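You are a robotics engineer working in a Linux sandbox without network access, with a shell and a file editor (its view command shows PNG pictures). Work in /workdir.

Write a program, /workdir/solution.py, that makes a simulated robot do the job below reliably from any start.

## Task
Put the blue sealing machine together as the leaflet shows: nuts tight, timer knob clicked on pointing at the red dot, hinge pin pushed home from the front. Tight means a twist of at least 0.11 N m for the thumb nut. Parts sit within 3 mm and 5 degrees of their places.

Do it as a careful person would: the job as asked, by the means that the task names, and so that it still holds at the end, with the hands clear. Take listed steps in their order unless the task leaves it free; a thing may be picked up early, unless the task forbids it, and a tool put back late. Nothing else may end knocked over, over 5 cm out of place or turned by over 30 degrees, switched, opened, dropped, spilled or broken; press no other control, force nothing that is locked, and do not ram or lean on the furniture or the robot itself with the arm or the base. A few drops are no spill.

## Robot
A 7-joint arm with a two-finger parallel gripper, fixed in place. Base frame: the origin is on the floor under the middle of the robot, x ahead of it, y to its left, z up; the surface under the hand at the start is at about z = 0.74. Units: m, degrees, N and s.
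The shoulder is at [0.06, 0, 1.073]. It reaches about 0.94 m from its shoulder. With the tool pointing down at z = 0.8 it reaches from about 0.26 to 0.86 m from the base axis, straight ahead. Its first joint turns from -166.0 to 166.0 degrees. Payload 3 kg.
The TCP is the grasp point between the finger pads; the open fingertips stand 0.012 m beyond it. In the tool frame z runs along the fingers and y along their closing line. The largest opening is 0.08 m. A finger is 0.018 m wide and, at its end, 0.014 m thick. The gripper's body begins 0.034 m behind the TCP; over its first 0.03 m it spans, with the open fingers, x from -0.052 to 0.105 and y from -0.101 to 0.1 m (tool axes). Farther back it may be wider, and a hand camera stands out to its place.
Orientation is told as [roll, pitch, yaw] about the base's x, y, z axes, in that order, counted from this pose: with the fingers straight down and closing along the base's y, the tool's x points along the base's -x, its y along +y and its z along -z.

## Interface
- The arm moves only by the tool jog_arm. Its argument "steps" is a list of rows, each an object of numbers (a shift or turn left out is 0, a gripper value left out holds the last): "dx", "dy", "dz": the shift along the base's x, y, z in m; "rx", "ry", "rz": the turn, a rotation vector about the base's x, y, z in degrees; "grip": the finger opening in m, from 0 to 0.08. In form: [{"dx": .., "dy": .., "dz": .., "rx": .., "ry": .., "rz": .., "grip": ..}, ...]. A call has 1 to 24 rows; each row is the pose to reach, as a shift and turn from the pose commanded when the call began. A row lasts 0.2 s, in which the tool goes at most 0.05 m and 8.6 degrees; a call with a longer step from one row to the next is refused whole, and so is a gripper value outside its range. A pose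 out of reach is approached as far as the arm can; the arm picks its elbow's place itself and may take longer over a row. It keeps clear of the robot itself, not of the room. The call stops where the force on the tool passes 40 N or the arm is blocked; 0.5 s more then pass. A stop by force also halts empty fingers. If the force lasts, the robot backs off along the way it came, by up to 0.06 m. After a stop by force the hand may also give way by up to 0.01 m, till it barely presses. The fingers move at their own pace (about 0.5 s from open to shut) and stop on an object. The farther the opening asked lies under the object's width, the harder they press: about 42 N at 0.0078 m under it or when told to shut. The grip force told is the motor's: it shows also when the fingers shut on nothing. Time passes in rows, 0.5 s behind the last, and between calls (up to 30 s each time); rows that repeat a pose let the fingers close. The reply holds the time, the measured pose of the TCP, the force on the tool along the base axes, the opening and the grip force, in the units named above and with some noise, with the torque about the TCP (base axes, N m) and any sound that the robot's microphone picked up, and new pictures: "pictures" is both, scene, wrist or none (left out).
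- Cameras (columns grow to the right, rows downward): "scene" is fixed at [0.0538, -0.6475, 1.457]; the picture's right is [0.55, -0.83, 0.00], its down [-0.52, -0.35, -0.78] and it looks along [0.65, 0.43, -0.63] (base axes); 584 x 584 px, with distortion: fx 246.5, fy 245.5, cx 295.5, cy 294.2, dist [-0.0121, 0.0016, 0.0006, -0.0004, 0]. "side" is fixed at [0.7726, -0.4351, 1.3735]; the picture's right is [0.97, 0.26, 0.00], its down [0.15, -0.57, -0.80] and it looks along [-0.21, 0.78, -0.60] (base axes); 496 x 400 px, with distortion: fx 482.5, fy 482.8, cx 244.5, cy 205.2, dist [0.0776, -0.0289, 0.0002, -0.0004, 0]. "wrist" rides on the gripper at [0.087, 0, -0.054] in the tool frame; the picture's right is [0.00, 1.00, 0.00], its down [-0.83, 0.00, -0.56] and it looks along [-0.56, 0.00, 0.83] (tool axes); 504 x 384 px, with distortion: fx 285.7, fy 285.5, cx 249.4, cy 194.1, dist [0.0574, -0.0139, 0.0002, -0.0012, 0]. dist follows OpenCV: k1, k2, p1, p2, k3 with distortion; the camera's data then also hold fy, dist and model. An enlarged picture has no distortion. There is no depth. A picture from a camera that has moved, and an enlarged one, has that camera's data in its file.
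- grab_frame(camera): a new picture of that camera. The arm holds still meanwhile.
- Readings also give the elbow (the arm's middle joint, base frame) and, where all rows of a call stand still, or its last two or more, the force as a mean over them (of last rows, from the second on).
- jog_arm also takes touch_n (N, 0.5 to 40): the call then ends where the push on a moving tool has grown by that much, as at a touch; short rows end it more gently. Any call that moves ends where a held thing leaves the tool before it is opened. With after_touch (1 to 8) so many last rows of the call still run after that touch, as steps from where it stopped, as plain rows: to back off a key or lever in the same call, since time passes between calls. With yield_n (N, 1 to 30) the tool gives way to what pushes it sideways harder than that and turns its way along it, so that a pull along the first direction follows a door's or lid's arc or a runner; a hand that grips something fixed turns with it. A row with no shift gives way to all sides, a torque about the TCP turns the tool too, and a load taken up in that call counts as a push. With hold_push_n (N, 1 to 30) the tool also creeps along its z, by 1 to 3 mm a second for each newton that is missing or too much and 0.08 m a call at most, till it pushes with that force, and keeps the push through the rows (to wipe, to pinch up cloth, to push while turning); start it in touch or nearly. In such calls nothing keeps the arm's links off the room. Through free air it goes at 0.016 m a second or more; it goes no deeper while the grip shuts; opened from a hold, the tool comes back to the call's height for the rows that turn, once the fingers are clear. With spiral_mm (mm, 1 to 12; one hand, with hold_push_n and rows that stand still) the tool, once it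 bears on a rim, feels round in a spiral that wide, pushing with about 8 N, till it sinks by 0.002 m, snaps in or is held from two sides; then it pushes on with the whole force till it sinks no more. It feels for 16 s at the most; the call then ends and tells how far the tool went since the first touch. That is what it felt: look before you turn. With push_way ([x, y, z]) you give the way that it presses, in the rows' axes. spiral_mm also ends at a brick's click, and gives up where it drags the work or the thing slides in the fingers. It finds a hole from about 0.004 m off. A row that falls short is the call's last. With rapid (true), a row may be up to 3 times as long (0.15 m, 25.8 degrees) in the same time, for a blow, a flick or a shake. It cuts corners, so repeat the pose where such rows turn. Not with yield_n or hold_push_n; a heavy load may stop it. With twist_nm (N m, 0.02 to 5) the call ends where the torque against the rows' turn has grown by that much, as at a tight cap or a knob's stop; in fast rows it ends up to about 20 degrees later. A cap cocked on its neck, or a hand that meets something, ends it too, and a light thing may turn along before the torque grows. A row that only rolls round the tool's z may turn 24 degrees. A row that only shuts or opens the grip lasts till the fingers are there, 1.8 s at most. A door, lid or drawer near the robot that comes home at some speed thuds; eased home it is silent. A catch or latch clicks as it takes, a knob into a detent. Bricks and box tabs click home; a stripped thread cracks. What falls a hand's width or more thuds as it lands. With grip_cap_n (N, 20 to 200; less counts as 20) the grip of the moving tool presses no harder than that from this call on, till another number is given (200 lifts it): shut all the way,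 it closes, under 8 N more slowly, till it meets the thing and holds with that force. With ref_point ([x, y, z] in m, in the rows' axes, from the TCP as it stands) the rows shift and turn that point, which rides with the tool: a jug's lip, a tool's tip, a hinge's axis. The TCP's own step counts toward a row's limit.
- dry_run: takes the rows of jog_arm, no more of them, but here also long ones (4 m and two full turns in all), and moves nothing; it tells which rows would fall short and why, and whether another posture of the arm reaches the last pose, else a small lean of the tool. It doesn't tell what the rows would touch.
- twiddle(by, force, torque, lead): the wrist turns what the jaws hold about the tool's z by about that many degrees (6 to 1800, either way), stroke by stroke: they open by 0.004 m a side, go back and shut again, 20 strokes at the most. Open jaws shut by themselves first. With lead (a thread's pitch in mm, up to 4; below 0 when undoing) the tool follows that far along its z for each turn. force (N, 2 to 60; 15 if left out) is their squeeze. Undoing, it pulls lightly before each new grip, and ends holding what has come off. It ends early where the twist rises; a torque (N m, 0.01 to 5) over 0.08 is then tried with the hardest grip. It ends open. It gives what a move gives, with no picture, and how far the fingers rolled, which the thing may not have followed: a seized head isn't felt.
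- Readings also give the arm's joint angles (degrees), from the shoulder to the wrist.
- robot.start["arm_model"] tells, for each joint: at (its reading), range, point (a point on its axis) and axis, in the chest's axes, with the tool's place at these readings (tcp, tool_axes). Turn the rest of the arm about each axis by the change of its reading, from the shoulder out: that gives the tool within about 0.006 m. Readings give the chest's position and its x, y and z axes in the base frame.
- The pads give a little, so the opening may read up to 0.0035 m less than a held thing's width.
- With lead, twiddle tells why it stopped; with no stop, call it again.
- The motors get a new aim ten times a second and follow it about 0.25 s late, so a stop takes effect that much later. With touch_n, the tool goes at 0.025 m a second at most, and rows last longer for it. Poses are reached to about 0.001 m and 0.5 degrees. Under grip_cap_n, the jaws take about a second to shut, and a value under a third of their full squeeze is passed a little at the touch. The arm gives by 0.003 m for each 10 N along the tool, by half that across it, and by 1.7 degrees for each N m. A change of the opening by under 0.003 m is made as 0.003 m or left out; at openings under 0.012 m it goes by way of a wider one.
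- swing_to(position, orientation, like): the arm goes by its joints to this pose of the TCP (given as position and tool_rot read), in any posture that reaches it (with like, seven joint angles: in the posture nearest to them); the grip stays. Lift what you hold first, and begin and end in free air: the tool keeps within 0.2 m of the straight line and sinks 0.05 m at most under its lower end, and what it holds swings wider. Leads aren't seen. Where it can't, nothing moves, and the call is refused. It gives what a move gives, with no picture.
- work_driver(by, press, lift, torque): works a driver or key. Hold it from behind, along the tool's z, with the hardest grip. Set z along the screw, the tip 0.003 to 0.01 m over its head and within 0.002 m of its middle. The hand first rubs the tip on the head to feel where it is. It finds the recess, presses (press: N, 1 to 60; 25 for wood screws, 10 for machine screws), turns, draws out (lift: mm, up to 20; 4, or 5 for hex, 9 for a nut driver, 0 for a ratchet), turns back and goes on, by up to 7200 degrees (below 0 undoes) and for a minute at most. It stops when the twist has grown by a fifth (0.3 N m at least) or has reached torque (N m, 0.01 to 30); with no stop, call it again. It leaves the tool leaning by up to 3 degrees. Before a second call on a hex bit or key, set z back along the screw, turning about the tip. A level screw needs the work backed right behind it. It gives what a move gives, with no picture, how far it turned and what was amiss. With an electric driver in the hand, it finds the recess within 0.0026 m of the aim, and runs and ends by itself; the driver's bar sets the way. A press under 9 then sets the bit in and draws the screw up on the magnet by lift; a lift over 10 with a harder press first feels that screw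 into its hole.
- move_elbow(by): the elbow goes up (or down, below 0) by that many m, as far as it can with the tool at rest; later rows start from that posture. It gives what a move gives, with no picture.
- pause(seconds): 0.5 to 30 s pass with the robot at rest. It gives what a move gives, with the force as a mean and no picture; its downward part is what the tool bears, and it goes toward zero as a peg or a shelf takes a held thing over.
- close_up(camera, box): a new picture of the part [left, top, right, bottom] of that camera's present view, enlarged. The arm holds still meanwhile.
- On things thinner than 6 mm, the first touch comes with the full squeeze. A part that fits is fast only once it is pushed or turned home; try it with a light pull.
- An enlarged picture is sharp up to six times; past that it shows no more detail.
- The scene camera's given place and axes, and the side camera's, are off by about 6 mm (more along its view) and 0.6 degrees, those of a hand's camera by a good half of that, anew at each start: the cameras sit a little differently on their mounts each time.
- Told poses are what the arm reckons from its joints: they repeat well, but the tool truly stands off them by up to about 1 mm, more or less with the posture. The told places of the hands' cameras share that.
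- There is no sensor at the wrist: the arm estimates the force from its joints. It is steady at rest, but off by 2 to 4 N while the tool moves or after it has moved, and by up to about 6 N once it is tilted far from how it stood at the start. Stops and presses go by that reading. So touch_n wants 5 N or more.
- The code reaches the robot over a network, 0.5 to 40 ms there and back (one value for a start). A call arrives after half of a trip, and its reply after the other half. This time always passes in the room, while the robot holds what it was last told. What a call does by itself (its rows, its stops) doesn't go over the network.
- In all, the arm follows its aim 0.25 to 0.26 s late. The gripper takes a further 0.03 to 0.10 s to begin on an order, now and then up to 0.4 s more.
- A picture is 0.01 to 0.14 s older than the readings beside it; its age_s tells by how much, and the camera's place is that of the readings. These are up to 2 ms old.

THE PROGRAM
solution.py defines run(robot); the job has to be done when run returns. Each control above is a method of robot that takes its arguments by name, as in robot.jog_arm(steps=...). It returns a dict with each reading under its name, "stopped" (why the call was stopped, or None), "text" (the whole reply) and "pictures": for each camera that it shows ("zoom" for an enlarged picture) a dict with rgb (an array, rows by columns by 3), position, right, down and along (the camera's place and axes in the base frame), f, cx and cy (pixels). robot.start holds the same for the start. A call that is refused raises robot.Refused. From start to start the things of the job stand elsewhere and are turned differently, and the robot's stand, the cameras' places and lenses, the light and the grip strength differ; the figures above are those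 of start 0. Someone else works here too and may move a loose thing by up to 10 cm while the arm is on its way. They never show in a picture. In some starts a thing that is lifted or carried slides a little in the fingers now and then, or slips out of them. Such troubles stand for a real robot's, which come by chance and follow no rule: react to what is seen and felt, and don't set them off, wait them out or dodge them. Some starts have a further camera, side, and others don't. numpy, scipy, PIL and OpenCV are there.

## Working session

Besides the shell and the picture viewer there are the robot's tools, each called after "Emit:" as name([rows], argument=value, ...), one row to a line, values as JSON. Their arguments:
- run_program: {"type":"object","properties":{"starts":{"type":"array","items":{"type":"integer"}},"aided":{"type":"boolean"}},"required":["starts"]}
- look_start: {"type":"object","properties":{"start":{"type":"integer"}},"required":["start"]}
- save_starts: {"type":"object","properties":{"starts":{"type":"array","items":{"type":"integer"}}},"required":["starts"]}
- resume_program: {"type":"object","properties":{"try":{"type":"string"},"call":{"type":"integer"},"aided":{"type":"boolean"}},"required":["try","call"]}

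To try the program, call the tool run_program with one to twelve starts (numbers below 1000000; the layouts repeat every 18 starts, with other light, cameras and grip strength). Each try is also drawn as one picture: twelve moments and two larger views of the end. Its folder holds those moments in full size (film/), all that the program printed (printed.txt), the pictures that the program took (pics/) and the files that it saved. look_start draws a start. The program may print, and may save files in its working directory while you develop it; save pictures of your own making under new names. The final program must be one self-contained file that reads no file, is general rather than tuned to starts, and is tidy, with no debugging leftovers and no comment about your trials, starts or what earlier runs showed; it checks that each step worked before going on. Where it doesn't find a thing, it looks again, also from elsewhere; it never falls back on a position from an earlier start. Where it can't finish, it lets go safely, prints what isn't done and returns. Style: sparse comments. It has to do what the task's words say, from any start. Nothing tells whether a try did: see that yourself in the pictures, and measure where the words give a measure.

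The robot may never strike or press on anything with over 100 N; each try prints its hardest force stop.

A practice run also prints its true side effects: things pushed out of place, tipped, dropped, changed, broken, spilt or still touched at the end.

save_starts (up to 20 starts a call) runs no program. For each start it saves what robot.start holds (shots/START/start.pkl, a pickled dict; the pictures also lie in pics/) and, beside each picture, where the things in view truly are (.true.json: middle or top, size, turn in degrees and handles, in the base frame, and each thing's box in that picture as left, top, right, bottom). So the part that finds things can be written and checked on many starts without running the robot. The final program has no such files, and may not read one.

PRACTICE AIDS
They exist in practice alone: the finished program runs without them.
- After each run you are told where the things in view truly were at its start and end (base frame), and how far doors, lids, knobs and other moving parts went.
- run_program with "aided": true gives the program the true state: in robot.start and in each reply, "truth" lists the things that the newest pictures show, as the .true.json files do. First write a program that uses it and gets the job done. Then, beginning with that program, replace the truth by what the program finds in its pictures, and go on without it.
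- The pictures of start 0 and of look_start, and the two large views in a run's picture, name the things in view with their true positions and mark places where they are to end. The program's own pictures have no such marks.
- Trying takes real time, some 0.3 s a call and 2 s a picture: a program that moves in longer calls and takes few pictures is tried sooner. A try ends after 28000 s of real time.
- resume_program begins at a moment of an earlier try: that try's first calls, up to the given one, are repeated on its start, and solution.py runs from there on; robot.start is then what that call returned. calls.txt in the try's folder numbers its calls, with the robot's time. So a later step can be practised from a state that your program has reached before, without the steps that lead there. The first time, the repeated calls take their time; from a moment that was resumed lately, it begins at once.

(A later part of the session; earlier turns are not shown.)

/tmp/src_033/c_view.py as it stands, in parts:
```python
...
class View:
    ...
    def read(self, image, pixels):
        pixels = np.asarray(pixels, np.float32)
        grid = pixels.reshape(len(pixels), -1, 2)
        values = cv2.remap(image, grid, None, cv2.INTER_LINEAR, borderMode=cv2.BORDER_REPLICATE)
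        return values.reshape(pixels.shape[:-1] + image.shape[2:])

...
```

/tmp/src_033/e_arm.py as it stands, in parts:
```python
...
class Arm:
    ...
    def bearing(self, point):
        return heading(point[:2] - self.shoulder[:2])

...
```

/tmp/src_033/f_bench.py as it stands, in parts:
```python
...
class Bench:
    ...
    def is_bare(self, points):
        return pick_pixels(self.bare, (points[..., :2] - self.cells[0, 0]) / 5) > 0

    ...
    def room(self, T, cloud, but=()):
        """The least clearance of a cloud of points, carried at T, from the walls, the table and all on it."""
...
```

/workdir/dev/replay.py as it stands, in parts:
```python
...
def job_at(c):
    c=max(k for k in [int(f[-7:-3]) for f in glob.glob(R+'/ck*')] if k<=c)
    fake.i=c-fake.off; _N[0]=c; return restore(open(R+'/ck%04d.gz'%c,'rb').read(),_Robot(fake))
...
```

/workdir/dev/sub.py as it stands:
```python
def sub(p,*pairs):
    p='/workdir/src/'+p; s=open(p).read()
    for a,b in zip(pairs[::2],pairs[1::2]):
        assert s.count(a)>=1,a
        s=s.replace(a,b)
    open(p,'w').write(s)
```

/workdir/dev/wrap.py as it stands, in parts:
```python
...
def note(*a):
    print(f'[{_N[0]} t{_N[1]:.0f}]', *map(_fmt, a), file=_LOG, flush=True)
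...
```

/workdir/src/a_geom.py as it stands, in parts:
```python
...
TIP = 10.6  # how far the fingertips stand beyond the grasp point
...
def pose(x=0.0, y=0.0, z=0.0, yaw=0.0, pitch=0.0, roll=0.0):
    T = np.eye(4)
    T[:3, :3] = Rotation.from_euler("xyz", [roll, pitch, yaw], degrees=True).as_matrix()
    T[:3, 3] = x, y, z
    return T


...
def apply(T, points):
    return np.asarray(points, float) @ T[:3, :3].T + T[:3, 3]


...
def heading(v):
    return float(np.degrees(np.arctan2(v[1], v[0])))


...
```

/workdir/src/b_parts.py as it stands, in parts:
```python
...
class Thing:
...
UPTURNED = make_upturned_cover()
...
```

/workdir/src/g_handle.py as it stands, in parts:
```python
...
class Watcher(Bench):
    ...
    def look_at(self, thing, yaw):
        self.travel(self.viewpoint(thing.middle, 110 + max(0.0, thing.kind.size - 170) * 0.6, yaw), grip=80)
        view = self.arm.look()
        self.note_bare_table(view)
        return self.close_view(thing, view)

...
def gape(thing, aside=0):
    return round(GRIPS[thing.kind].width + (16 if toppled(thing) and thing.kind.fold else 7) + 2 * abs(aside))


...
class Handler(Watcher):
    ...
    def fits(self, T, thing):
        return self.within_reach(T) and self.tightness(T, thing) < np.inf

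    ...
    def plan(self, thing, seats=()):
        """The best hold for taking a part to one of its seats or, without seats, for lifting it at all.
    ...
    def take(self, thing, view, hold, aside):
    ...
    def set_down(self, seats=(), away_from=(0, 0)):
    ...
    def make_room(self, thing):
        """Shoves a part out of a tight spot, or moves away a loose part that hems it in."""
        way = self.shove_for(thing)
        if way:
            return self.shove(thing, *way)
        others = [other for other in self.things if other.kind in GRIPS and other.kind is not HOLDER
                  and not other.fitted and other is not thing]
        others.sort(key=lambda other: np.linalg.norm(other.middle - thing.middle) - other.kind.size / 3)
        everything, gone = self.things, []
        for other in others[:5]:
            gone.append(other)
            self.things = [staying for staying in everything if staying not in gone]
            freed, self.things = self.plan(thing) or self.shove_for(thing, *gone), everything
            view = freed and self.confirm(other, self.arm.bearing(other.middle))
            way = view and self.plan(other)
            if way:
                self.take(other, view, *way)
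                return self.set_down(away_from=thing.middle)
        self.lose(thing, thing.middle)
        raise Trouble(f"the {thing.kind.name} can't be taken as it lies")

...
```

```bash
cd /workdir; cat src/f_bench.py src/e_arm.py
```

```text
# ---------------------------------------------------------------- the work place

class Bench:
    """Keeps track of where things are, and takes the hand safely among them."""

    CARRY = 135.0
    CLUTTER = 32.0

    def __init__(self, robot):
        self.arm = Arm(robot)
        self.table = TABLE
        self.things, self.base = [], None
        self.walls, self.caution = [], 0.0
        self.held, self.in_hand = None, None
        self.cells = np.dstack(np.meshgrid(*[np.arange(-1100, 1100, 5.0)] * 2))
        self.bare = np.zeros(self.cells.shape[:2], np.uint8)

    def all_of(self, kind):
        return [thing for thing in self.things if thing.kind is kind]

    def bodies(self, *but):
        held = [] if self.held in (None, *but) else [(self.held.kind.shape, self.arm.hand @ self.in_hand)]
        return held + [thing.body for thing in self.things if thing not in (self.held, *but)]

    def note_bare_table(self, view):
        warm, yellow, light = np.moveaxis(hues(view.rgb) - np.float32(view.camera.wood), 2, 0)
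        rough = cv2.morphologyEx(light, cv2.MORPH_GRADIENT, np.ones((3, 3))) > 0.3
        wood = (np.abs(cv2.blur(warm, (3, 3))) + np.abs(cv2.blur(yellow, (3, 3))) < 0.17) & ~rough & view.clear
        points = np.dstack([self.cells, np.full(self.bare.shape, self.table)])
        pixels = view.project(points)
        bare = pick_pixels(wood, pixels) & view.inside(pixels) & (np.linalg.norm(points - view.pose[:3, 3], axis=2) < 700)
        self.bare |= cv2.erode(cv2.medianBlur(np.uint8(bare), 3), np.ones((5, 5)))

    def is_bare(self, points):
        return pick_pixels(self.bare, (points[..., :2] - self.cells[0, 0]) / 5) > 0

    def walls_in(self, views):
        """Straight borders of the table that face the robot, each as an outward normal and an offset."""
        points = np.c_[self.cells.reshape(-1, 2), np.full(self.bare.size, self.table)]
        votes = np.zeros(len(points))
        for view in views:
            seen = np.linalg.norm(points - view.pose[:3, 3], axis=1) < 900
            seen[seen] = view.shows(points[seen], self.bodies(), 4)
            votes[seen] += tint(view, "grey", points[seen]) - 0.4
        points, grey = points[votes != 0, :2] - self.arm.shoulder[:2], votes[votes != 0] > 0
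        walls = []
        while len(walls) < 3:
            lines = []
            for normal in ring(1, 0, 720)[:, :2]:
                distance = (points @ normal).clip(0, 1499).astype(int)
                beyond = [np.bincount(distance[side], minlength=1500)[::-1].cumsum()[::-1] for side in (grey, ~grey)]
                merit = (beyond[0][:-80] - beyond[0][80:] - 3 * beyond[1][:-80])[250:]
                lines.append((merit.max(), normal, 250 + merit.argmax()))
            merit, normal, distance = max(lines, key=lambda line: line[0])
            note('wall',merit,normal,distance+normal@self.arm.shoulder[:2])
            if merit < 450:
                break
            walls.append((normal, distance + normal @ self.arm.shoulder[:2]))
            points, grey = (a[points @ normal < distance - 5] for a in (points, grey))
        return walls

    def room(self, T, cloud, but=()):
        """The least clearance of a cloud of points, carried at T, from the walls, the table and all on it."""
        points, bulky = apply(T, cloud[:, :3]), cloud[:, 3] > 3
        need = cloud[:, 3] + self.caution * bulky
        least = (points[:, 2] - self.table - self.CLUTTER * (bulky & ~self.is_bare(points)) - need).min()
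        for normal, offset in self.walls:
            least = min(least, (offset - points[:, :2] @ normal - need).min())
        for thing in self.things:
            near = np.linalg.norm(points - thing.middle, axis=1) < 0.7 * thing.kind.size + 30
            if thing in (self.held, *but) or not near.any():
                continue
            local = apply(inv(thing.pose), points[near])
            for normals, offsets in thing.kind.shape.solids:
                upper = normals @ thing.pose[2, :3] > -0.3
                least = min(least, ((local @ normals[upper].T - offsets[upper]).max(1) - need[near]).min())
        return least

    def within_reach(self, T, slack=8):
        return self.arm.slack(T) > slack and -100 < self.arm.twist(T) < 190 and self.radius(T) > 260

    def radius(self, T):
        return float(np.linalg.norm(T[:2, 3] - self.arm.shoulder[:2]))

    def drawn_in(self, T, by):
        return pose(*(by * unit(self.arm.shoulder[:2] - T[:2, 3]))) @ T

    def cloud(self):
        cloud = hand_skin(round(self.arm.opening))
        if self.held is None:
            return cloud
        points = apply(self.in_hand, self.held.kind.shape.points[::3])
        return np.vstack([cloud, np.c_[points, np.full(len(points), 3.0)]])

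    def aloft(self, T):
        """The pose above T, drawn in if need be, in which the hand clears everything but the leaflet."""
        lowest = apply(T, self.cloud()[:, :3])[:, 2].min()
        T = raised(T, max(0.0, self.table + self.CARRY - 15 - lowest))
        while self.arm.slack(T) < 6:
            T = self.drawn_in(T, 2)
        return T

    def travel(self, T, grip=None):
        """Rises, goes over to T round the leaflet and comes down to it."""
        arm, cloud = self.arm, self.cloud()
        up, over = self.aloft(arm.goal), self.aloft(T)
        for inward in (0, 50, 100, 170, 250):
            way = [up] + [self.drawn_in(P, min(inward, self.radius(P) - 330)) for P in (up, over) if inward] + [over]
            poses = [P for A, B in zip(way, way[1:]) for P in arm.between(A, B, 100)]
            if min(self.room(P, cloud) for P in poses) > min(3, self.room(up, cloud), self.room(over, cloud)) - 2:
                break
        way = [B for A, B in zip(way, way[1:] + [T]) if max(gap(A, B)) > 0.01]
        arm.move(up, *way or [T], speed=170, grip=grip, dwell=1)

    # ------------------------------------------------------------ looking

    def freed(self, T):
        while self.radius(T) > 300 and (self.arm.slack(T) < 15 or self.room(T, hand_skin(80)) < 5):
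            T = self.drawn_in(T, 8)
        return T

    def lookout(self, bearing, pitch=10, radius=540):
        T = pose(*self.arm.shoulder[:2], self.table + 340, bearing) @ pose(radius, pitch=pitch)
        self.travel(self.freed(T), grip=None if self.held else 80)
        return self.arm.look()

    def viewpoint(self, point, height, yaw):
        """A free pose near the one that shows a point from this height, the camera facing along yaw."""
        T = pose(point[0], point[1], point[2] + height, yaw) @ pose(87 - 0.5 * (height + 54))
        T[2, 3] = max(T[2, 3], self.table + self.CARRY)
        return self.freed(T)

    def sighted(self, views, kind, levels, least, radius=420):
        things = []
        for view in views:
            eye = view.pose
            ahead = eye[:3, 3] + eye[:3, 2] * min((self.table - eye[2, 3]) / eye[2, 2], 560)
            others = self.bodies(*self.all_of(kind))
            things += detect(view, kind, [raised(kind.lies[0], self.table + level) for level in levels], ahead, radius, others, 7)
        return [thing for thing in distinct(things) if thing.merit > least]

    def blue_bearing(self):
        view = View(self.arm.robot.start["pictures"]["scene"], Camera())
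        points = np.c_[self.cells.reshape(-1, 2), np.full(self.bare.size, self.table + 40)]
        points = points[(np.abs(np.hypot(*points[:, :2].T) - 650) < 300) & (points[:, 0] > 0)]
        points = points[tint(view, "blue", points) > 0.8]
        return float(np.median([self.arm.bearing(p) for p in points])) if len(points) > 30 else 0.0

    def find_base(self):
        first = self.blue_bearing()
        for turn in (0, -15, 15, -35, 35, -55, 55):
            view = self.lookout(np.clip(first + turn, -100, 100))
            self.arm.camera.wood = wood_of([view])
            found = self.sighted([view], BASE, [0], 0.36)
            if found:
                return found[0]
            self.walls += self.walls_in([view])
        raise Trouble("the base is nowhere to be seen")

    def calibrate(self, distant):
        """Learns how the camera sits on the hand from the base, seen from several sides, and the fingers."""
        arm, base, camera, views = self.arm, self.base, self.arm.camera, []
        for twist, height in ((170, 150), (85, 110), (-80, 150), (0, 100)):
            self.travel(self.viewpoint(base.middle, height, arm.bearing(base.middle) + twist))
            views.append(arm.look())
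        fits = [(view, *locate([view], BASE, base.pose, [6, 6, 4, 0.6, 0.6, 0.8])) for view in views + distant]
        marks = [(view, *view.edges_of(BASE.shape, T)[:2]) for view, T, share in fits if share > 0.6]
        if len(marks) < 3:
            raise Trouble("the base can't be measured")
        views += [arm.zoom(views[-1], apply(arm.hand, [-9, side * (arm.opening / 2 + 7), 0]), 45) for side in (-1, 1)]
        of_fingers, edges = [copy(view) for view in views], finger_edges(arm.opening)
        for view in of_fingers:
            view.fingers = []
        first = pose(*base.pose[:2, 3], self.table + BED, yaw_of(base.pose))
        sigma = np.array([4, 4, 7, 0.5, 0.5, 0.5, 10, 10, 1.5, 0.08, 0.08, 2, 0.7, 0.7, 0.7])

        def sights(x, fingers=True):
            camera.mount, base.pose = x[:6], first @ nudge(x[6:12])
            return ([(view, *base.body, ()) for view, _, _ in marks]
                    + [(view, edges, view.hand @ pose(*x[12:]), ()) for view in of_fingers if fingers])

        def misses(x):
            sights(x, False)
            return np.concatenate([x / sigma] + [(view.project(apply(base.pose, local)) - pixels).ravel() / 4
                                                 for view, local, pixels in marks])

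        # Raising base and camera together changes little, so the fit is begun at several heights.
        rough, upward = least_squares(misses, 0 * sigma).x, np.r_[views[0].told[2, :3], np.eye(12)[5]]
        x, share, _ = max((adjust(sights, sigma, (2.2, 2.0, 1.5, 1.0, 0.6, 0.5), rough + rise * upward)
                           for rise in (-3, -1.5, 0, 1.5, 3)), key=lambda fit: fit[1])
        sights(x)
        camera.doubt, arm.pads, self.table = 1.5, arm.pads + x[12:], base.pose[2, 3] - BED
        note('calib',camera.mount,arm.pads,share,[round(f[2],2) for f in fits],base.pose)

    def survey(self):
        self.things = []
        self.base = self.find_base()
        self.things.append(self.base)
        bearing = self.arm.bearing(self.base.middle)
        for turn in (0, 20, -20):
            ahead = self.lookout(bearing + turn, -28, 470)
            self.things += self.sighted([ahead], LEAFLET, [0], 0.3, 330)[:1]
            if self.all_of(LEAFLET):
                break
        views = [self.lookout(bearing + turn) for turn in (-25, 0, 25)]
        self.arm.camera.wood = wood_of(views)
        self.calibrate(views)
        for leaflet in self.all_of(LEAFLET):
            leaflet.pose = locate([ahead], LEAFLET, leaflet.pose, [8, 8, 2, 0.1, 0.1, 1.5], self.bodies(leaflet))[0]
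        self.walls = self.walls_in(views + [ahead])
        for view in views:
            self.note_bare_table(view)
        for kind, level, number in ((LEVER, 0, 1), (HOLDER, 0, 1), (PLATE, RAILS, 2), (BAR, RAILS, 1),
                                    (COVER, RAILS, 1), (WIRE, RAILS, 1), (NUT, 0, 4), (KNOB, 0, 1)):
            self.things += self.sighted(views, kind, [level], 0.35)[:number]


# ---------------------------------------------------------------- the arm

class Trouble(Exception):
    """A step did not go as planned; the caller looks again and retries."""


class Bump(Trouble):
    """The arm ran into something."""


class Missing(Trouble):
    """A part can't be found anywhere."""


class Arm:
    """Moves the hand frame: origin between the pads, z up the fingers, camera on the -x side."""

    LENS = (-86.6, 0.0, 54.2)

    def __init__(self, robot):
        self.robot = robot
        self.camera, self.pads = Camera(), np.zeros(3)
        self.heard, self.bias = "", np.zeros(3)
        self.take(robot.start)
        lens = View(robot.start["pictures"]["wrist"], self.camera).told
        self.bias = lens[:3, 3] - apply(self.told, self.LENS)
        self.take(robot.start)
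        self.from_lens = inv(lens) @ self.told
        self.resync()
        model = robot.start["arm_model"]
        joints = np.array(model["point"]) * 1000
        self.shoulder = joints[1] + np.array(robot.start["chest position"]) * 1000
        self.stretch = np.linalg.norm(joints[3] - joints[1]) + np.linalg.norm(joints[4] - joints[3])
        to_wrist = joints[4] - np.array(model["tcp"]) * 1000
        self.wrist_up = abs(to_wrist @ model["axis"][6])
        self.wrist_aside = np.linalg.norm(np.cross(to_wrist, model["axis"][6]))

    def take(self, reply):
        roll, pitch, yaw = reply["tool_rot"]
        self.told = pose(*np.array(reply["position"]) * 1000 + self.bias, yaw, pitch, roll)
        self.opening = reply["grip_width"] * 1000
        self.force = np.array(reply["wrist_force"], float)
        self.heard += reply["text"] + "\n"
        self.reply = reply
        return reply

    def snapped(self):
        return bool(re.search(r"heard:.*(snap|click)", self.heard))

    def resync(self):
        self.aim, self.averaged = self.told.copy(), 0

    @property
    def hand(self):
        return self.told @ pose(*self.pads)

    @property
    def goal(self):
        return self.aim @ pose(*self.pads)

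    def bearing(self, point):
        return heading(point[:2] - self.shoulder[:2])

    def twist(self, T):
        """The hand's yaw from its bearing, unwrapped over the range of the last joint."""
        return wrap(yaw_of(T) - self.bearing(T[:3, 3]) - 45) + 45

    def slack(self, T):
        """How much farther the arm could stretch at this pose."""
        back = apply(inv(T), self.shoulder) - [0, 0, self.wrist_up]
        return self.stretch - np.hypot(np.hypot(*back[:2]) - self.wrist_aside, back[2])

    def between(self, A, B, speed, rate=6.0):
        bearings = self.bearing(A[:3, 3]), self.bearing(B[:3, 3])
        yaw = self.twist(B) - self.twist(A) + wrap(bearings[1] - bearings[0])
        leans = [turn_between(pose(yaw=yaw_of(T)), T) for T in (A, B)]
        turn = np.hypot(yaw, np.linalg.norm(leans[1] - leans[0]))
        rows = max(1, int(np.ceil(max(gap(A, B)[0] / (0.2 * speed), turn / rate))))
        path = []
        for s in np.arange(1, rows + 1) / rows:
            s -= 0.04 * np.sin(2 * np.pi * s)
            T = nudge([0, 0, 0, *(leans[0] + s * (leans[1] - leans[0]))]) @ pose(yaw=yaw_of(A) + s * yaw)
            T[:3, 3] = A[:3, 3] + s * (B[:3, 3] - A[:3, 3])
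            path.append(T @ pose(*-self.pads))
        return path

    def path(self, targets, speed, rate=6.0):
        return [T for A, B in zip([self.goal, *targets], targets) for T in self.between(A, B, speed, rate)]

    def row(self, T):
        values = np.r_[(T[:3, 3] - self.aim[:3, 3]) / 1000, turn_between(self.aim, T)]
        return dict(zip(("dx", "dy", "dz", "rx", "ry", "rz"), map(float, values)))

    def jog(self, rows, **options):
        try:
            return self.take(self.robot.jog_arm(steps=rows, **options))["stopped"]
        except self.robot.Refused as refusal:
            raise Trouble(str(refusal)) from refusal

    def move(self, *targets, speed=150.0, grip=None, touch=None, free=True, dwell=0, spin=False):
        """Goes through the targets at `speed` mm/s, setting the grip past the first of several.

        True if a touch of `touch` N ended the move.
        """
        path = self.path(targets, speed, 20.1 if spin else 6.0)
        path += path[-1:] * dwell
        grip_from = len(self.path(targets[:1], speed)) if len(targets) > 1 else 0
        options = {"touch_n": touch} if touch else {"rapid": True} if spin else {}
        while path:
            leg, path = path[:24], path[24:]
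            rows = [self.row(T) for T in leg]
            if grip is not None and 0 <= grip_from < len(rows):
                rows[grip_from]["grip"] = min(grip / 1000, 0.08)
            grip_from -= len(rows)
            stopped = self.jog(rows, **options)
            if stopped and touch and "as was asked" in stopped:
                places = np.array([T[:3, 3] for T in [self.aim] + leg])
                line = np.linspace(places[:-1], places[1:], 30).reshape(-1, 3)
                nearest = np.linalg.norm(line - self.told[:3, 3], axis=1).argmin()
                self.aim = leg[nearest % len(leg)].copy()
                self.aim[:3, 3] = line[nearest]
                self.averaged = min(self.averaged, 3)
                return True
            if stopped:
                self.resync()
                raise (Bump if re.search("limit|blocked", stopped) else Trouble)(stopped)
            self.aim = leg[-1]
        if free:
            # The commanded pose is never told: keep the record of it on the mean of the readings.
            self.averaged = 1 if gap(self.aim, self.told)[0] > 2.5 else min(self.averaged + 1, 8)
            shift = (self.told[:3, 3] - self.aim[:3, 3]) / self.averaged
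            self.aim = displaced(self.aim, [*shift, *turn_between(self.aim, self.told) / self.averaged])
        return False

    def settle(self, target):
        """Goes to a nearby pose and trims what friction leaves of the error."""
        self.move(target, speed=25, dwell=1)
        for _ in range(2):
            error = target[:3, 3] - self.hand[:3, 3]
            if np.linalg.norm(error) > 0.45:
                self.move(pose(*0.7 * error) @ self.goal, free=False, dwell=1)

    def feel_down(self):
        """Bears lightly on a rim and circles until the held part sinks in."""
        self.jog([{"dz": 0.0}] * 3, hold_push_n=6, spiral_mm=3, push_way=[0, 0, -1])
        note('feel',self.reply['stopped'],self.force)
        self.resync()

    def sweep(self, poses, shut, opening):
        self.grip(shut)
        self.move(*poses, spin=True, free=False)
        self.grip(opening)

    def grip(self, opening):
        """Sets the opening, easing upward if the fingertips catch on what is under them."""
        for _ in range(3):
            stopped = self.jog([{"grip": float(np.clip(opening / 1000, 0, 0.08))}])
            if stopped:
                self.resync()
            if not stopped or "limit" not in stopped:
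                return
            self.move(raised(self.goal, 0.3), free=False)

    def look(self):
        picture = self.robot.grab_frame(camera="wrist")["pictures"]["wrist"]
        return View(picture, self.camera, self.from_lens @ pose(*self.pads), self.opening)

    def zoom(self, view, point, size):
        """An enlarged picture, `size` mm wide, round a point of the present view."""
        frame = np.array([view.width, view.height])
        half = view.focal[0] * size / 2 / max(apply(inv(view.pose), point)[2], 20)
        half = np.clip(half / view.width, 1 / 12, 0.45) * frame
        middle = np.clip(view.project(point), half, frame - half)
        box = [int(round(v)) for v in np.r_[middle - half, middle + half]]
        picture = self.robot.close_up(camera="wrist", box=box)["pictures"]["zoom"]
        return View(picture, self.camera, self.from_lens @ pose(*self.pads), self.opening)
```

```bash
cd /workdir; cat dev/replay.py; cat dev/lg.sh; dev/lg.sh 042 88 200 | tail -40; ls runs/042_start88 | head -50
```

```text
# usage: exec after setting RUN; gives job_at(call), view_at(call)
import os,glob,pickle
R=f'/workdir/runs/{RUN}'; os.makedirs('/tmp/w',exist_ok=True); os.chdir('/tmp/w')
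exec(open('/workdir/dev/lib.py').read()); exec(open('/workdir/dev/wrap.py').read()); _LOG=sys.stdout
class Fake:
    Refused=type('Refused',(Exception,),{})
    def __init__(s):
        f=open(R+'/replies.pkl','rb'); s.start=pickle.load(f); s.L=[]
        P=[p for p in sorted(glob.glob(R+'/pics/*.png'),key=lambda p:int(p.split('/')[-1].split('_')[0])) if not p.split('/')[-1].startswith('000_')]
        try:
            while True: s.L.append(pickle.load(f))
        except EOFError: pass
        W=[p for e in s.L for p in e[2]['pictures'].values()]
        for p,fn in zip(W,P[-len(W):]): p['file']=fn
        s.off=min([int(f[-7:-3]) for f in glob.glob(R+'/ck*')]) if 'arm_model' not in s.start or 'b64decode' in open(R+'/solution.py').read() else 0; s.i=0
    def get(s,i):
        n,k,r=s.L[i]
        for p in r['pictures'].values(): p['rgb']=cv2.imread(p['file'])[:,:,::-1]
        return n,k,r
    def __getattr__(s,name):
        def call(**k):
            n,_,r=s.get(s.i); s.i+=1; assert n==name,('diverged',s.i+s.off,n,name); return r
        return call
fake=Fake()
def job_at(c):
    c=max(k for k in [int(f[-7:-3]) for f in glob.glob(R+'/ck*')] if k<=c)
    fake.i=c-fake.off; _N[0]=c; return restore(open(R+'/ck%04d.gz'%c,'rb').read(),_Robot(fake))
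def view_at(job,c):
    n,k,r=fake.get(c-1-fake.off); a=job.arm
    o=next(e[2]['grip_width'] for e in fake.L[c-1-fake.off::-1] if 'grip_width' in e[2])*1000
    return View(list(r['pictures'].values())[0],a.camera,a.from_lens@pose(*a.pads),o)
#!/bin/bash
grep '^\[' /workdir/runs/$1_start$2/log.txt | grep -v '\]    \|STEP\|press <\|lined' | cut -c1-${3:-150}
[151 t274] confirm wire cover <671.8 390.4 741.2|r0.0 p-0.2 y86.5> 0.88 <671.8 390.4 741.2|r0.0 p-0.1 y86.5> 0.88
[151 t274] TROUBLE the wire cover can't be taken as it lies
[154 t304] candidate wire cover <671.8 390.4 741.5|r0.0 p-0.0 y86.5> 0.78
[158 t314] study wire cover <671.8 390.6 741.0|r0.3 p-0.1 y86.5> [0.2, 0.72, 0.17, 0.72, 0.72, 0.72]
[160 t320] confirm wire cover <671.9 390.5 741.1|r0.0 p-0.1 y86.5> 0.83 <671.8 390.6 741.2|r-0.0 p-0.1 y-93.6> 0.83
[160 t320] TROUBLE the wire cover can't be taken as it lies
[163 t349] candidate wire cover <671.6 390.0 741.3|r0.0 p0.0 y86.4> 0.91
[167 t360] study wire cover <671.8 390.5 741.3|r0.1 p0.0 y86.5> [0.21, 0.77, 0.16, 0.76, 0.78, 0.76]
[169 t365] confirm wire cover <671.7 390.5 741.3|r0.0 p-0.0 y86.5> 0.92 <671.7 390.5 741.2|r0.0 p-0.0 y86.5> 0.93
[169 t365] TROUBLE the wire cover can't be taken as it lies
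[172 t391] candidate wire cover <671.8 390.5 741.5|r0.0 p-0.0 y86.5> 0.92
[176 t402] study wire cover <671.8 390.4 741.4|r0.1 p-0.1 y86.5> [0.23, 0.76, 0.24, 0.76, 0.77, 0.76]
[178 t407] confirm wire cover <671.9 390.3 741.3|r0.0 p-0.1 y86.5> 0.89 <671.9 390.4 741.2|r0.0 p-0.1 y86.5> 0.90
[178 t407] TROUBLE the wire cover can't be taken as it lies
[181 t437] candidate wire cover <671.6 390.2 741.3|r0.0 p0.0 y86.5> 0.86
[185 t447] study wire cover <672.0 390.5 741.1|r0.0 p0.0 y86.5> [0.18, 0.73, 0.08, 0.73, 0.32, 0.73]
[187 t452] confirm wire cover <671.8 390.4 741.3|r0.0 p-0.0 y86.5> 0.91 <671.8 390.4 741.4|r-0.0 p0.0 y-93.5> 0.92
[187 t452] TROUBLE the wire cover can't be taken as it lies
[190 t479] candidate wire cover <672.0 390.3 741.1|r0.0 p-0.0 y86.5> 0.90
[194 t489] study wire cover <671.8 390.4 741.0|r0.2 p-0.1 y86.5> [0.14, 0.75, 0.08, 0.75, 0.31, 0.75]
[196 t494] confirm wire cover <671.8 390.2 741.1|r0.0 p-0.2 y86.5> 0.81 <671.7 390.2 741.2|r0.0 p-0.1 y86.5> 0.80
[196 t494] TROUBLE the wire cover can't be taken as it lies
[199 t519] candidate wire cover <671.8 390.2 741.2|r0.0 p-0.0 y86.5> 0.84
[203 t529] study wire cover <671.9 390.4 741.2|r0.0 p0.0 y86.5> [0.2, 0.74, 0.15, 0.73, 0.74, 0.75]
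[205 t534] confirm wire cover <671.8 390.5 741.3|r0.0 p-0.0 y86.5> 0.80 <671.8 390.4 741.3|r-0.0 p0.0 y-93.5> 0.80
[205 t534] TROUBLE the wire cover can't be taken as it lies
[208 t559] candidate wire cover <671.9 390.3 741.2|r0.0 p0.0 y86.4> 0.94
[212 t569] study wire cover <671.8 390.4 741.4|r0.0 p0.0 y86.5> [0.16, 0.73, 0.08, 0.73, 0.74, 0.73]
[214 t574] confirm wire cover <672.0 390.5 741.4|r0.0 p0.0 y86.5> 0.88 <672.0 390.5 741.4|r0.0 p0.0 y86.4> 0.88
[214 t574] TROUBLE the wire cover can't be taken as it lies
[217 t600] candidate wire cover <671.8 390.5 741.5|r0.0 p0.0 y86.5> 0.91
[221 t610] study wire cover <671.7 390.3 741.7|r0.4 p-0.0 y86.5> [0.25, 0.72, 0.22, 0.73, 0.73, 0.71]
[223 t615] confirm wire cover <671.7 390.4 741.5|r0.0 p-0.0 y86.5> 0.83 <671.7 390.5 741.5|r-0.0 p-0.0 y-93.6> 0.83
[223 t615] TROUBLE the wire cover can't be taken as it lies
[226 t640] candidate wire cover <671.8 390.2 741.1|r0.0 p0.0 y86.5> 0.92
[230 t650] study wire cover <671.9 390.4 741.3|r0.2 p-0.1 y86.5> [0.13, 0.72, 0.19, 0.72, 0.73, 0.74]
[232 t655] confirm wire cover <672.1 390.5 741.3|r0.0 p-0.1 y86.5> 0.86 <672.1 390.5 741.4|r-0.0 p-0.1 y-93.6> 0.86
[232 t655] TROUBLE the wire cover can't be taken as it lies
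[232 t655] Traceback (most recent call last):
[232 t655] end 755.28 341.45
calls.txt
ck0128.gz
ck0151.gz
ck0160.gz
ck0169.gz
ck0178.gz
ck0187.gz
ck0196.gz
ck0205.gz
ck0214.gz
ck0223.gz
film
film.png
log.txt
pics
printed.txt
replies.pkl
replies.txt
solution.py
v0089_cover.jpg
v0092_cover.jpg
v0101_cover.jpg
v0116_cover.jpg
v0118_cover.jpg
v0121_cover.jpg
v0134_cover.jpg
v0136_cover.jpg
v0139_nut.jpg
v0142_nut.jpg
v0151_cover.jpg
v0158_cover.jpg
v0160_cover.jpg
v0167_cover.jpg
v0169_cover.jpg
v0176_cover.jpg
v0178_cover.jpg
v0185_cover.jpg
v0187_cover.jpg
v0194_cover.jpg
v0196_cover.jpg
v0203_cover.jpg
v0205_cover.jpg
v0212_cover.jpg
v0214_cover.jpg
v0221_cover.jpg
v0223_cover.jpg
v0230_cover.jpg
v0232_cover.jpg
```

```bash
cd /workdir; cat dev/lib.py; cat > /tmp/t1.py <<'E'
import sys
RUN='042_start88'
exec(open('/workdir/dev/replay.py').read())
job=job_at(160)
th=Thing(UPTURNED,pose(671.8,390.5,741.2,86.5)); job.things.append(th)
for t in job.things: note(t.kind.name,t.pose,t.fitted)
print(job.walls, job.misses, job.caution, job.table)
self=job; thing=th
place, points = thing.pose, apply(thing.pose, thing.kind.shape.points)
cloud, yaw = np.c_[points, np.zeros(len(points))], heading(place[:3, 0])
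vacated = points[:, :2]
for length, turn in product((50, 90, 130, 180), (90, -90, 0, 180)):
    way = pose(yaw=yaw + turn)[:3, 0]
    behind = ((thing.middle - points) @ way).max() + (13 if turn % 180 else gape(thing) / 2 + 18)
    (x, y, _), shift = thing.middle - behind * way, length * way
    swept = np.vstack([points + shift / 2, points + shift])[:, :2]
    b=(self.is_bare(swept) | (cdist(swept, vacated).min(1) < 22)).mean()
    r=min(self.room(pose(*shift * s), cloud, [thing]) for s in (0.25, 0.5, 0.75, 1))
    starts = [pose(x, y, self.table + 0.3 + abs(pitch) / 6, yaw + side, pitch) @ pose(z=TIP) for pitch in (0, 12, -12, 20, -20) for side in (90, -90)]
    starts = [T for T in starts if all(self.fits(pose(*shift * s) @ T, thing) for s in (0, 0.3, 0.6, 1))]
    thing.pose = pose(*shift) @ place
    freed, thing.pose = self.plan(thing), place
    print(length,turn,round(b,2),round(r,1),len(starts),freed is not None)
im=np.dstack([job.bare*200]*3)
for t in job.things:
    for p in apply(t.pose,t.kind.shape.points): im[int((p[1]+1100)/5),int((p[0]+1100)/5)]=(0,0,255)
im=im[220:380,270:430][::-1]
cv2.imwrite('/workdir/pics/m.png',np.hstack([cv2.resize(im,(640,640),interpolation=0),cv2.resize(cv2.imread(R+'/v0160_cover.jpg'),(840,640))]))
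E
python /tmp/t1.py
```

```text
import pickle, sys, glob, time
for f in sorted(glob.glob('/workdir/src/[a-y]*.py')): exec(compile(open(f).read(),f,'exec'))
np.set_printoptions(precision=2,suppress=True,linewidth=170)
def draw(v,items,sc=1,gain=1):
    im=cv2.resize(v.rgb[:,:,::-1].copy(),None,fx=sc,fy=sc,interpolation=cv2.INTER_CUBIC)
    if gain!=1: im=(255*(im/255.)**(1/gain)).astype(np.uint8)
    for it in items:
        _,px,_,_=v.edges_of(*it)
        for p in px:
            q=(p+0.5)*sc-0.5; im[int(round(q[1])),int(round(q[0]))]=(0,255,0)
    return im
def mont(ims,cols,fn='/workdir/pics/m.png'):
    h=max(i.shape[0] for i in ims); w=max(i.shape[1] for i in ims)
    W=np.zeros((h*((len(ims)+cols-1)//cols),w*cols,3),np.uint8)
    for k,i in enumerate(ims): W[k//cols*h:k//cols*h+i.shape[0],k%cols*w:k%cols*w+i.shape[1]]=i
    cv2.imwrite(fn,W)
TRUE={'sealer base':(BASE,pose(19.5,0,9.8)),'insulating bar':(BAR,pose(z=-2.5)),'heating wire':(WIRE,pose(z=-1)),'wire cover':(COVER,pose(z=-4.4)),'clamp plate':(PLATE,pose(z=-1.5)),
 'thumb nut':(NUT,pose(z=-7.5)),'timer knob':(KNOB,pose(z=-8.5)),'pressing arm':(LEVER,pose(-136.5,0,5)),'pin block':(HOLDER,pose(0,0,6,90)@pose(-15.5)),'sealer leaflet':(LEAFLET,pose(0,-93,-133))}
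def true_pose(t): return pose(*np.array(t['centre'])*1000,t['yaw'])@TRUE[t['name']][1]
import json
def load(run,cam,opening=80):
    out=[]
    for f in sorted(glob.glob(f'/workdir/runs/{run}/pics/*.png')):
        if 'scene' in f or 'side' in f: continue
        out.append(f)
    return out
def view_of(f,cam,H=None,opening=80):
    p=json.load(open(f[:-4]+'.json')); p['rgb']=cv2.imread(f)[:,:,::-1]
    v=View(p,cam)
    if H is not None: v=View(p,cam,H,opening)
    return v
[160 t0] base <744.1 364.0 799.4|r-0.0 p0.1 y92.1> False
[160 t0] leaflet <821.4 351.8 741.6|r-0.0 p0.2 y-86.7> False
[160 t0] pressing arm <632.0 428.0 761.3|r-0.0 p-0.0 y-144.9> False
[160 t0] pin block <503.0 194.6 769.0|r0.0 p0.0 y-26.4> False
[160 t0] clamp plate <570.8 532.6 753.2|r0.0 p0.0 y1.9> False
[160 t0] clamp plate <565.3 707.1 753.3|r-0.0 p0.1 y1.9> False
[160 t0] insulating bar <744.1 364.0 799.4|r-0.0 p0.1 y92.1> True
[160 t0] heating wire <744.1 364.0 804.4|r-0.0 p0.1 y92.1> True
[160 t0] thumb nut <575.2 249.8 741.2|r0.0 p0.0 y70.9> False
[160 t0] thumb nut <574.5 115.4 741.3|r0.0 p0.0 y0.0> False
[160 t0] thumb nut <616.2 108.7 741.2|r0.0 p0.0 y0.0> False
[160 t0] thumb nut <628.2 159.3 741.8|r-0.0 p0.0 y0.0> False
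[160 t0] timer knob <716.5 86.6 741.1|r0.0 p-0.0 y-80.7> False
[160 t0] wire cover <671.8 390.5 741.2|r0.0 p0.0 y86.5> False
[(array([0., 1.]), np.float64(846.0)), (array([1., 0.]), np.float64(1045.9))] [] 0.0 741.1663402324658
50 90 0.83 -13.2 0 True
50 -90 0.52 -42.5 0 False
50 0 0.97 -0.4 3 False
50 180 1.0 1.1 3 False
90 90 0.74 -13.7 0 True
90 -90 0.24 -42.4 0 False
90 0 0.97 -0.3 3 False
90 180 0.94 0.9 2 False
130 90 0.64 -13.7 0 False
130 -90 0.0 -42.5 0 False
130 0 0.97 -0.4 3 False
130 180 0.92 1.1 2 True
180 90 0.66 -13.9 0 False
180 -90 0.0 -48.3 0 False
180 0 0.96 -0.3 3 False
180 180 0.83 1.0 3 True
```

View /workdir/pics/m.png

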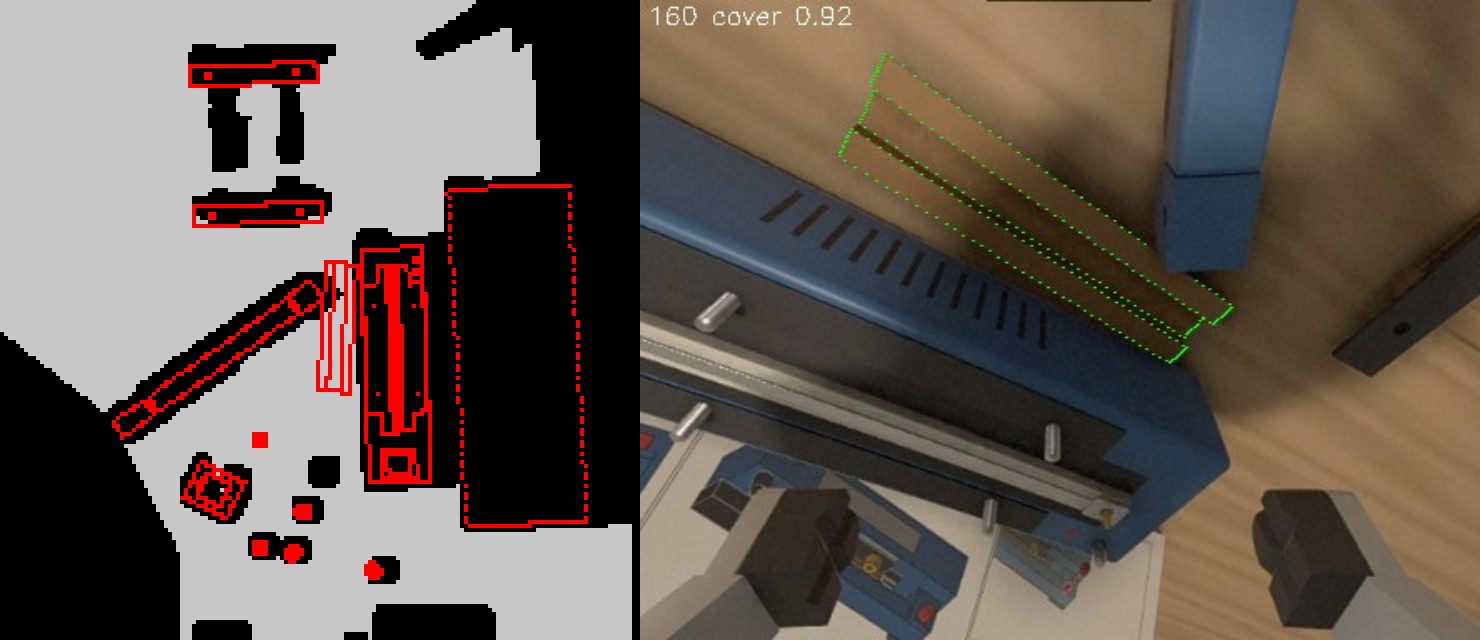

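```bash
cd /workdir; python - <<'E'
exec(open('dev/sub.py').read())
sub('g_handle.py','''            if way:
                self.take(other, view, *way)
                return self.set_down(away_from=thing.middle)
''','''            if way:
                vacancy = copy(other)
                self.take(other, view, *way)
                self.set_down(away_from=thing.middle)
                self.look_at(vacancy, self.arm.bearing(vacancy.middle))
                return
''')
E
cat /tmp/stage.py; cat dev/resm.sh; dev/resm.sh 033_start88:87:1 /tmp/stage.py
```

```text
_g=Arm.look
def _l(s):
    if _N[0]>_LIM[0]: raise RuntimeError('too long')
    if _LIM[0]>9000: _LIM[0]=_N[0]+200
    return _g(s)
Arm.look=_l; _LIM=[99999]
_asm=Job.assemble
def _a(j):
    a=j.arm; seats=j.steps[0][2]
    j.fetch(COVER,seats); j.set_down(); t=j.choose(COVER); j.confirm(t,a.bearing(t.middle)); t.kind=UPTURNED
    hold=j.plan(t)[0]; T=t.pose@hold
    j.travel(raised(T,15),grip=48); a.move(raised(T,-5),speed=12,touch=7,free=False); a.move(raised(a.goal,a.hand[2,3]-a.goal[2,3]+.25),free=False); a.grip(0)
    j.held,j.in_hand=t,inv(a.hand)@t.pose; note('staged',a.opening); j.turn_over()
    t=j.choose(COVER); v=j.confirm(t,a.bearing(t.middle)); j.take(t,v,*j.plan(t))
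    T=min([pose(669.5,389,741+20,85+y)@inv(j.in_hand) for y in (0,180)],key=j.awkwardness)
    T=next(raised(T,z) for z in range(0,40,2) if j.tightness(raised(T,z),t)<9)
    j.travel(T); j.release(); j.lose(t,t.middle); note('staged')
    _asm(j)
Job.assemble=_a
#!/bin/bash
# resm.sh RUN:CALL:NSTEPS ... [extra.py]: one build that goes on from whichever checkpoint matches the arm's time
cd /workdir; python - "$@" <<'P' > /tmp/res.py
import base64,sys
items=[a.split(':') for a in sys.argv[1:] if ':' in a]
print('_CK=',[(int(c),int(n),base64.b64encode(open(f'runs/{r}/ck{int(c):04d}.gz','rb').read())) for r,c,n in items])
print('''def run(robot):
    import base64
    js=[(c,n,restore(base64.b64decode(d), robot)) for c,n,d in _CK]
    c,n,j=min(js,key=lambda x: np.linalg.norm(np.subtract(x[2].arm.reply['position'],robot.start['position']))+1e-6*abs(x[2].arm.reply['t']-robot.start['t']))
    _N[0]=c; _SKIP[0]=max(0,len(j.steps)-n); j.steps=j.steps[:n]; j.assemble(); j.withdraw()''')
for a in sys.argv[1:]:
    if ':' not in a: print(open(a).read())
P
dev/mk.sh /tmp/res.py
```

Emit:
resume_program(try="033_start88", call=87, aided=true)

```text
start 88: the program ran to its end; ended at 390 s after 129 calls; force stops 0; side effects: none; picture: runs/043_start88/film.png
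truly, at the start (base frame, m): sealer base middle [0.744, 0.343, 0.788], turned 92.0 degrees; insulating bar middle [0.566, 0.663, 0.754], turned 2.0 degrees; heating wire middle [0.569, 0.572, 0.753], turned 2.0 degrees; wire cover middle [0.568, 0.617, 0.756], turned 2.0 degrees; clamp plate middle [0.565, 0.706, 0.753], turned 2.0 degrees; clamp plate middle [0.57, 0.531, 0.753], turned 2.0 degrees; pressing arm middle [0.519, 0.348, 0.755], turned -145.0 degrees; hinge pin middle [0.517, 0.187, 0.767], turned -114.0 degrees; thumb nut middle [0.649, 0.206, 0.747], turned 94.0 degrees; thumb nut middle [0.616, 0.108, 0.747], turned 84.0 degrees; thumb nut middle [0.628, 0.159, 0.747], turned 88.0 degrees; thumb nut middle [0.574, 0.114, 0.747], turned 43.0 degrees; timer knob middle [0.716, 0.085, 0.748], turned -82.0 degrees; tartlet insert middle [0.525, -0.066, 0.751], turned -91.0 degrees; short divider middle [0.6, -0.066, 0.759], turned -90.0 degrees; pin block middle [0.518, 0.187, 0.761], turned -114.0 degrees
truly, at the end (base frame, m): sealer base middle [0.744, 0.343, 0.788], turned 92.0 degrees; insulating bar middle [0.743, 0.363, 0.8], turned 92.0 degrees; heating wire middle [0.744, 0.363, 0.804], turned 92.0 degrees; wire cover middle [0.743, 0.363, 0.802], turned -88.0 degrees; clamp plate middle [0.565, 0.706, 0.753], turned 2.0 degrees; clamp plate middle [0.57, 0.531, 0.753], turned 2.0 degrees; pressing arm middle [0.519, 0.348, 0.755], turned -145.0 degrees; hinge pin middle [0.517, 0.187, 0.767], turned -114.0 degrees; thumb nut middle [0.649, 0.049, 0.747], turned 99.0 degrees; thumb nut middle [0.616, 0.108, 0.747], turned 84.0 degrees; thumb nut middle [0.628, 0.159, 0.747], turned 88.0 degrees; thumb nut middle [0.574, 0.114, 0.747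], turned 43.0 degrees; timer knob middle [0.716, 0.085, 0.748], turned -82.0 degrees; sealer leaflet middle [0.915, 0.355, 0.873], turned -87.0 degrees; pin block middle [0.518, 0.187, 0.761], turned -114.0 degrees; parts rest middle [0.568, 0.618, 0.746], turned -88.0 degrees
```

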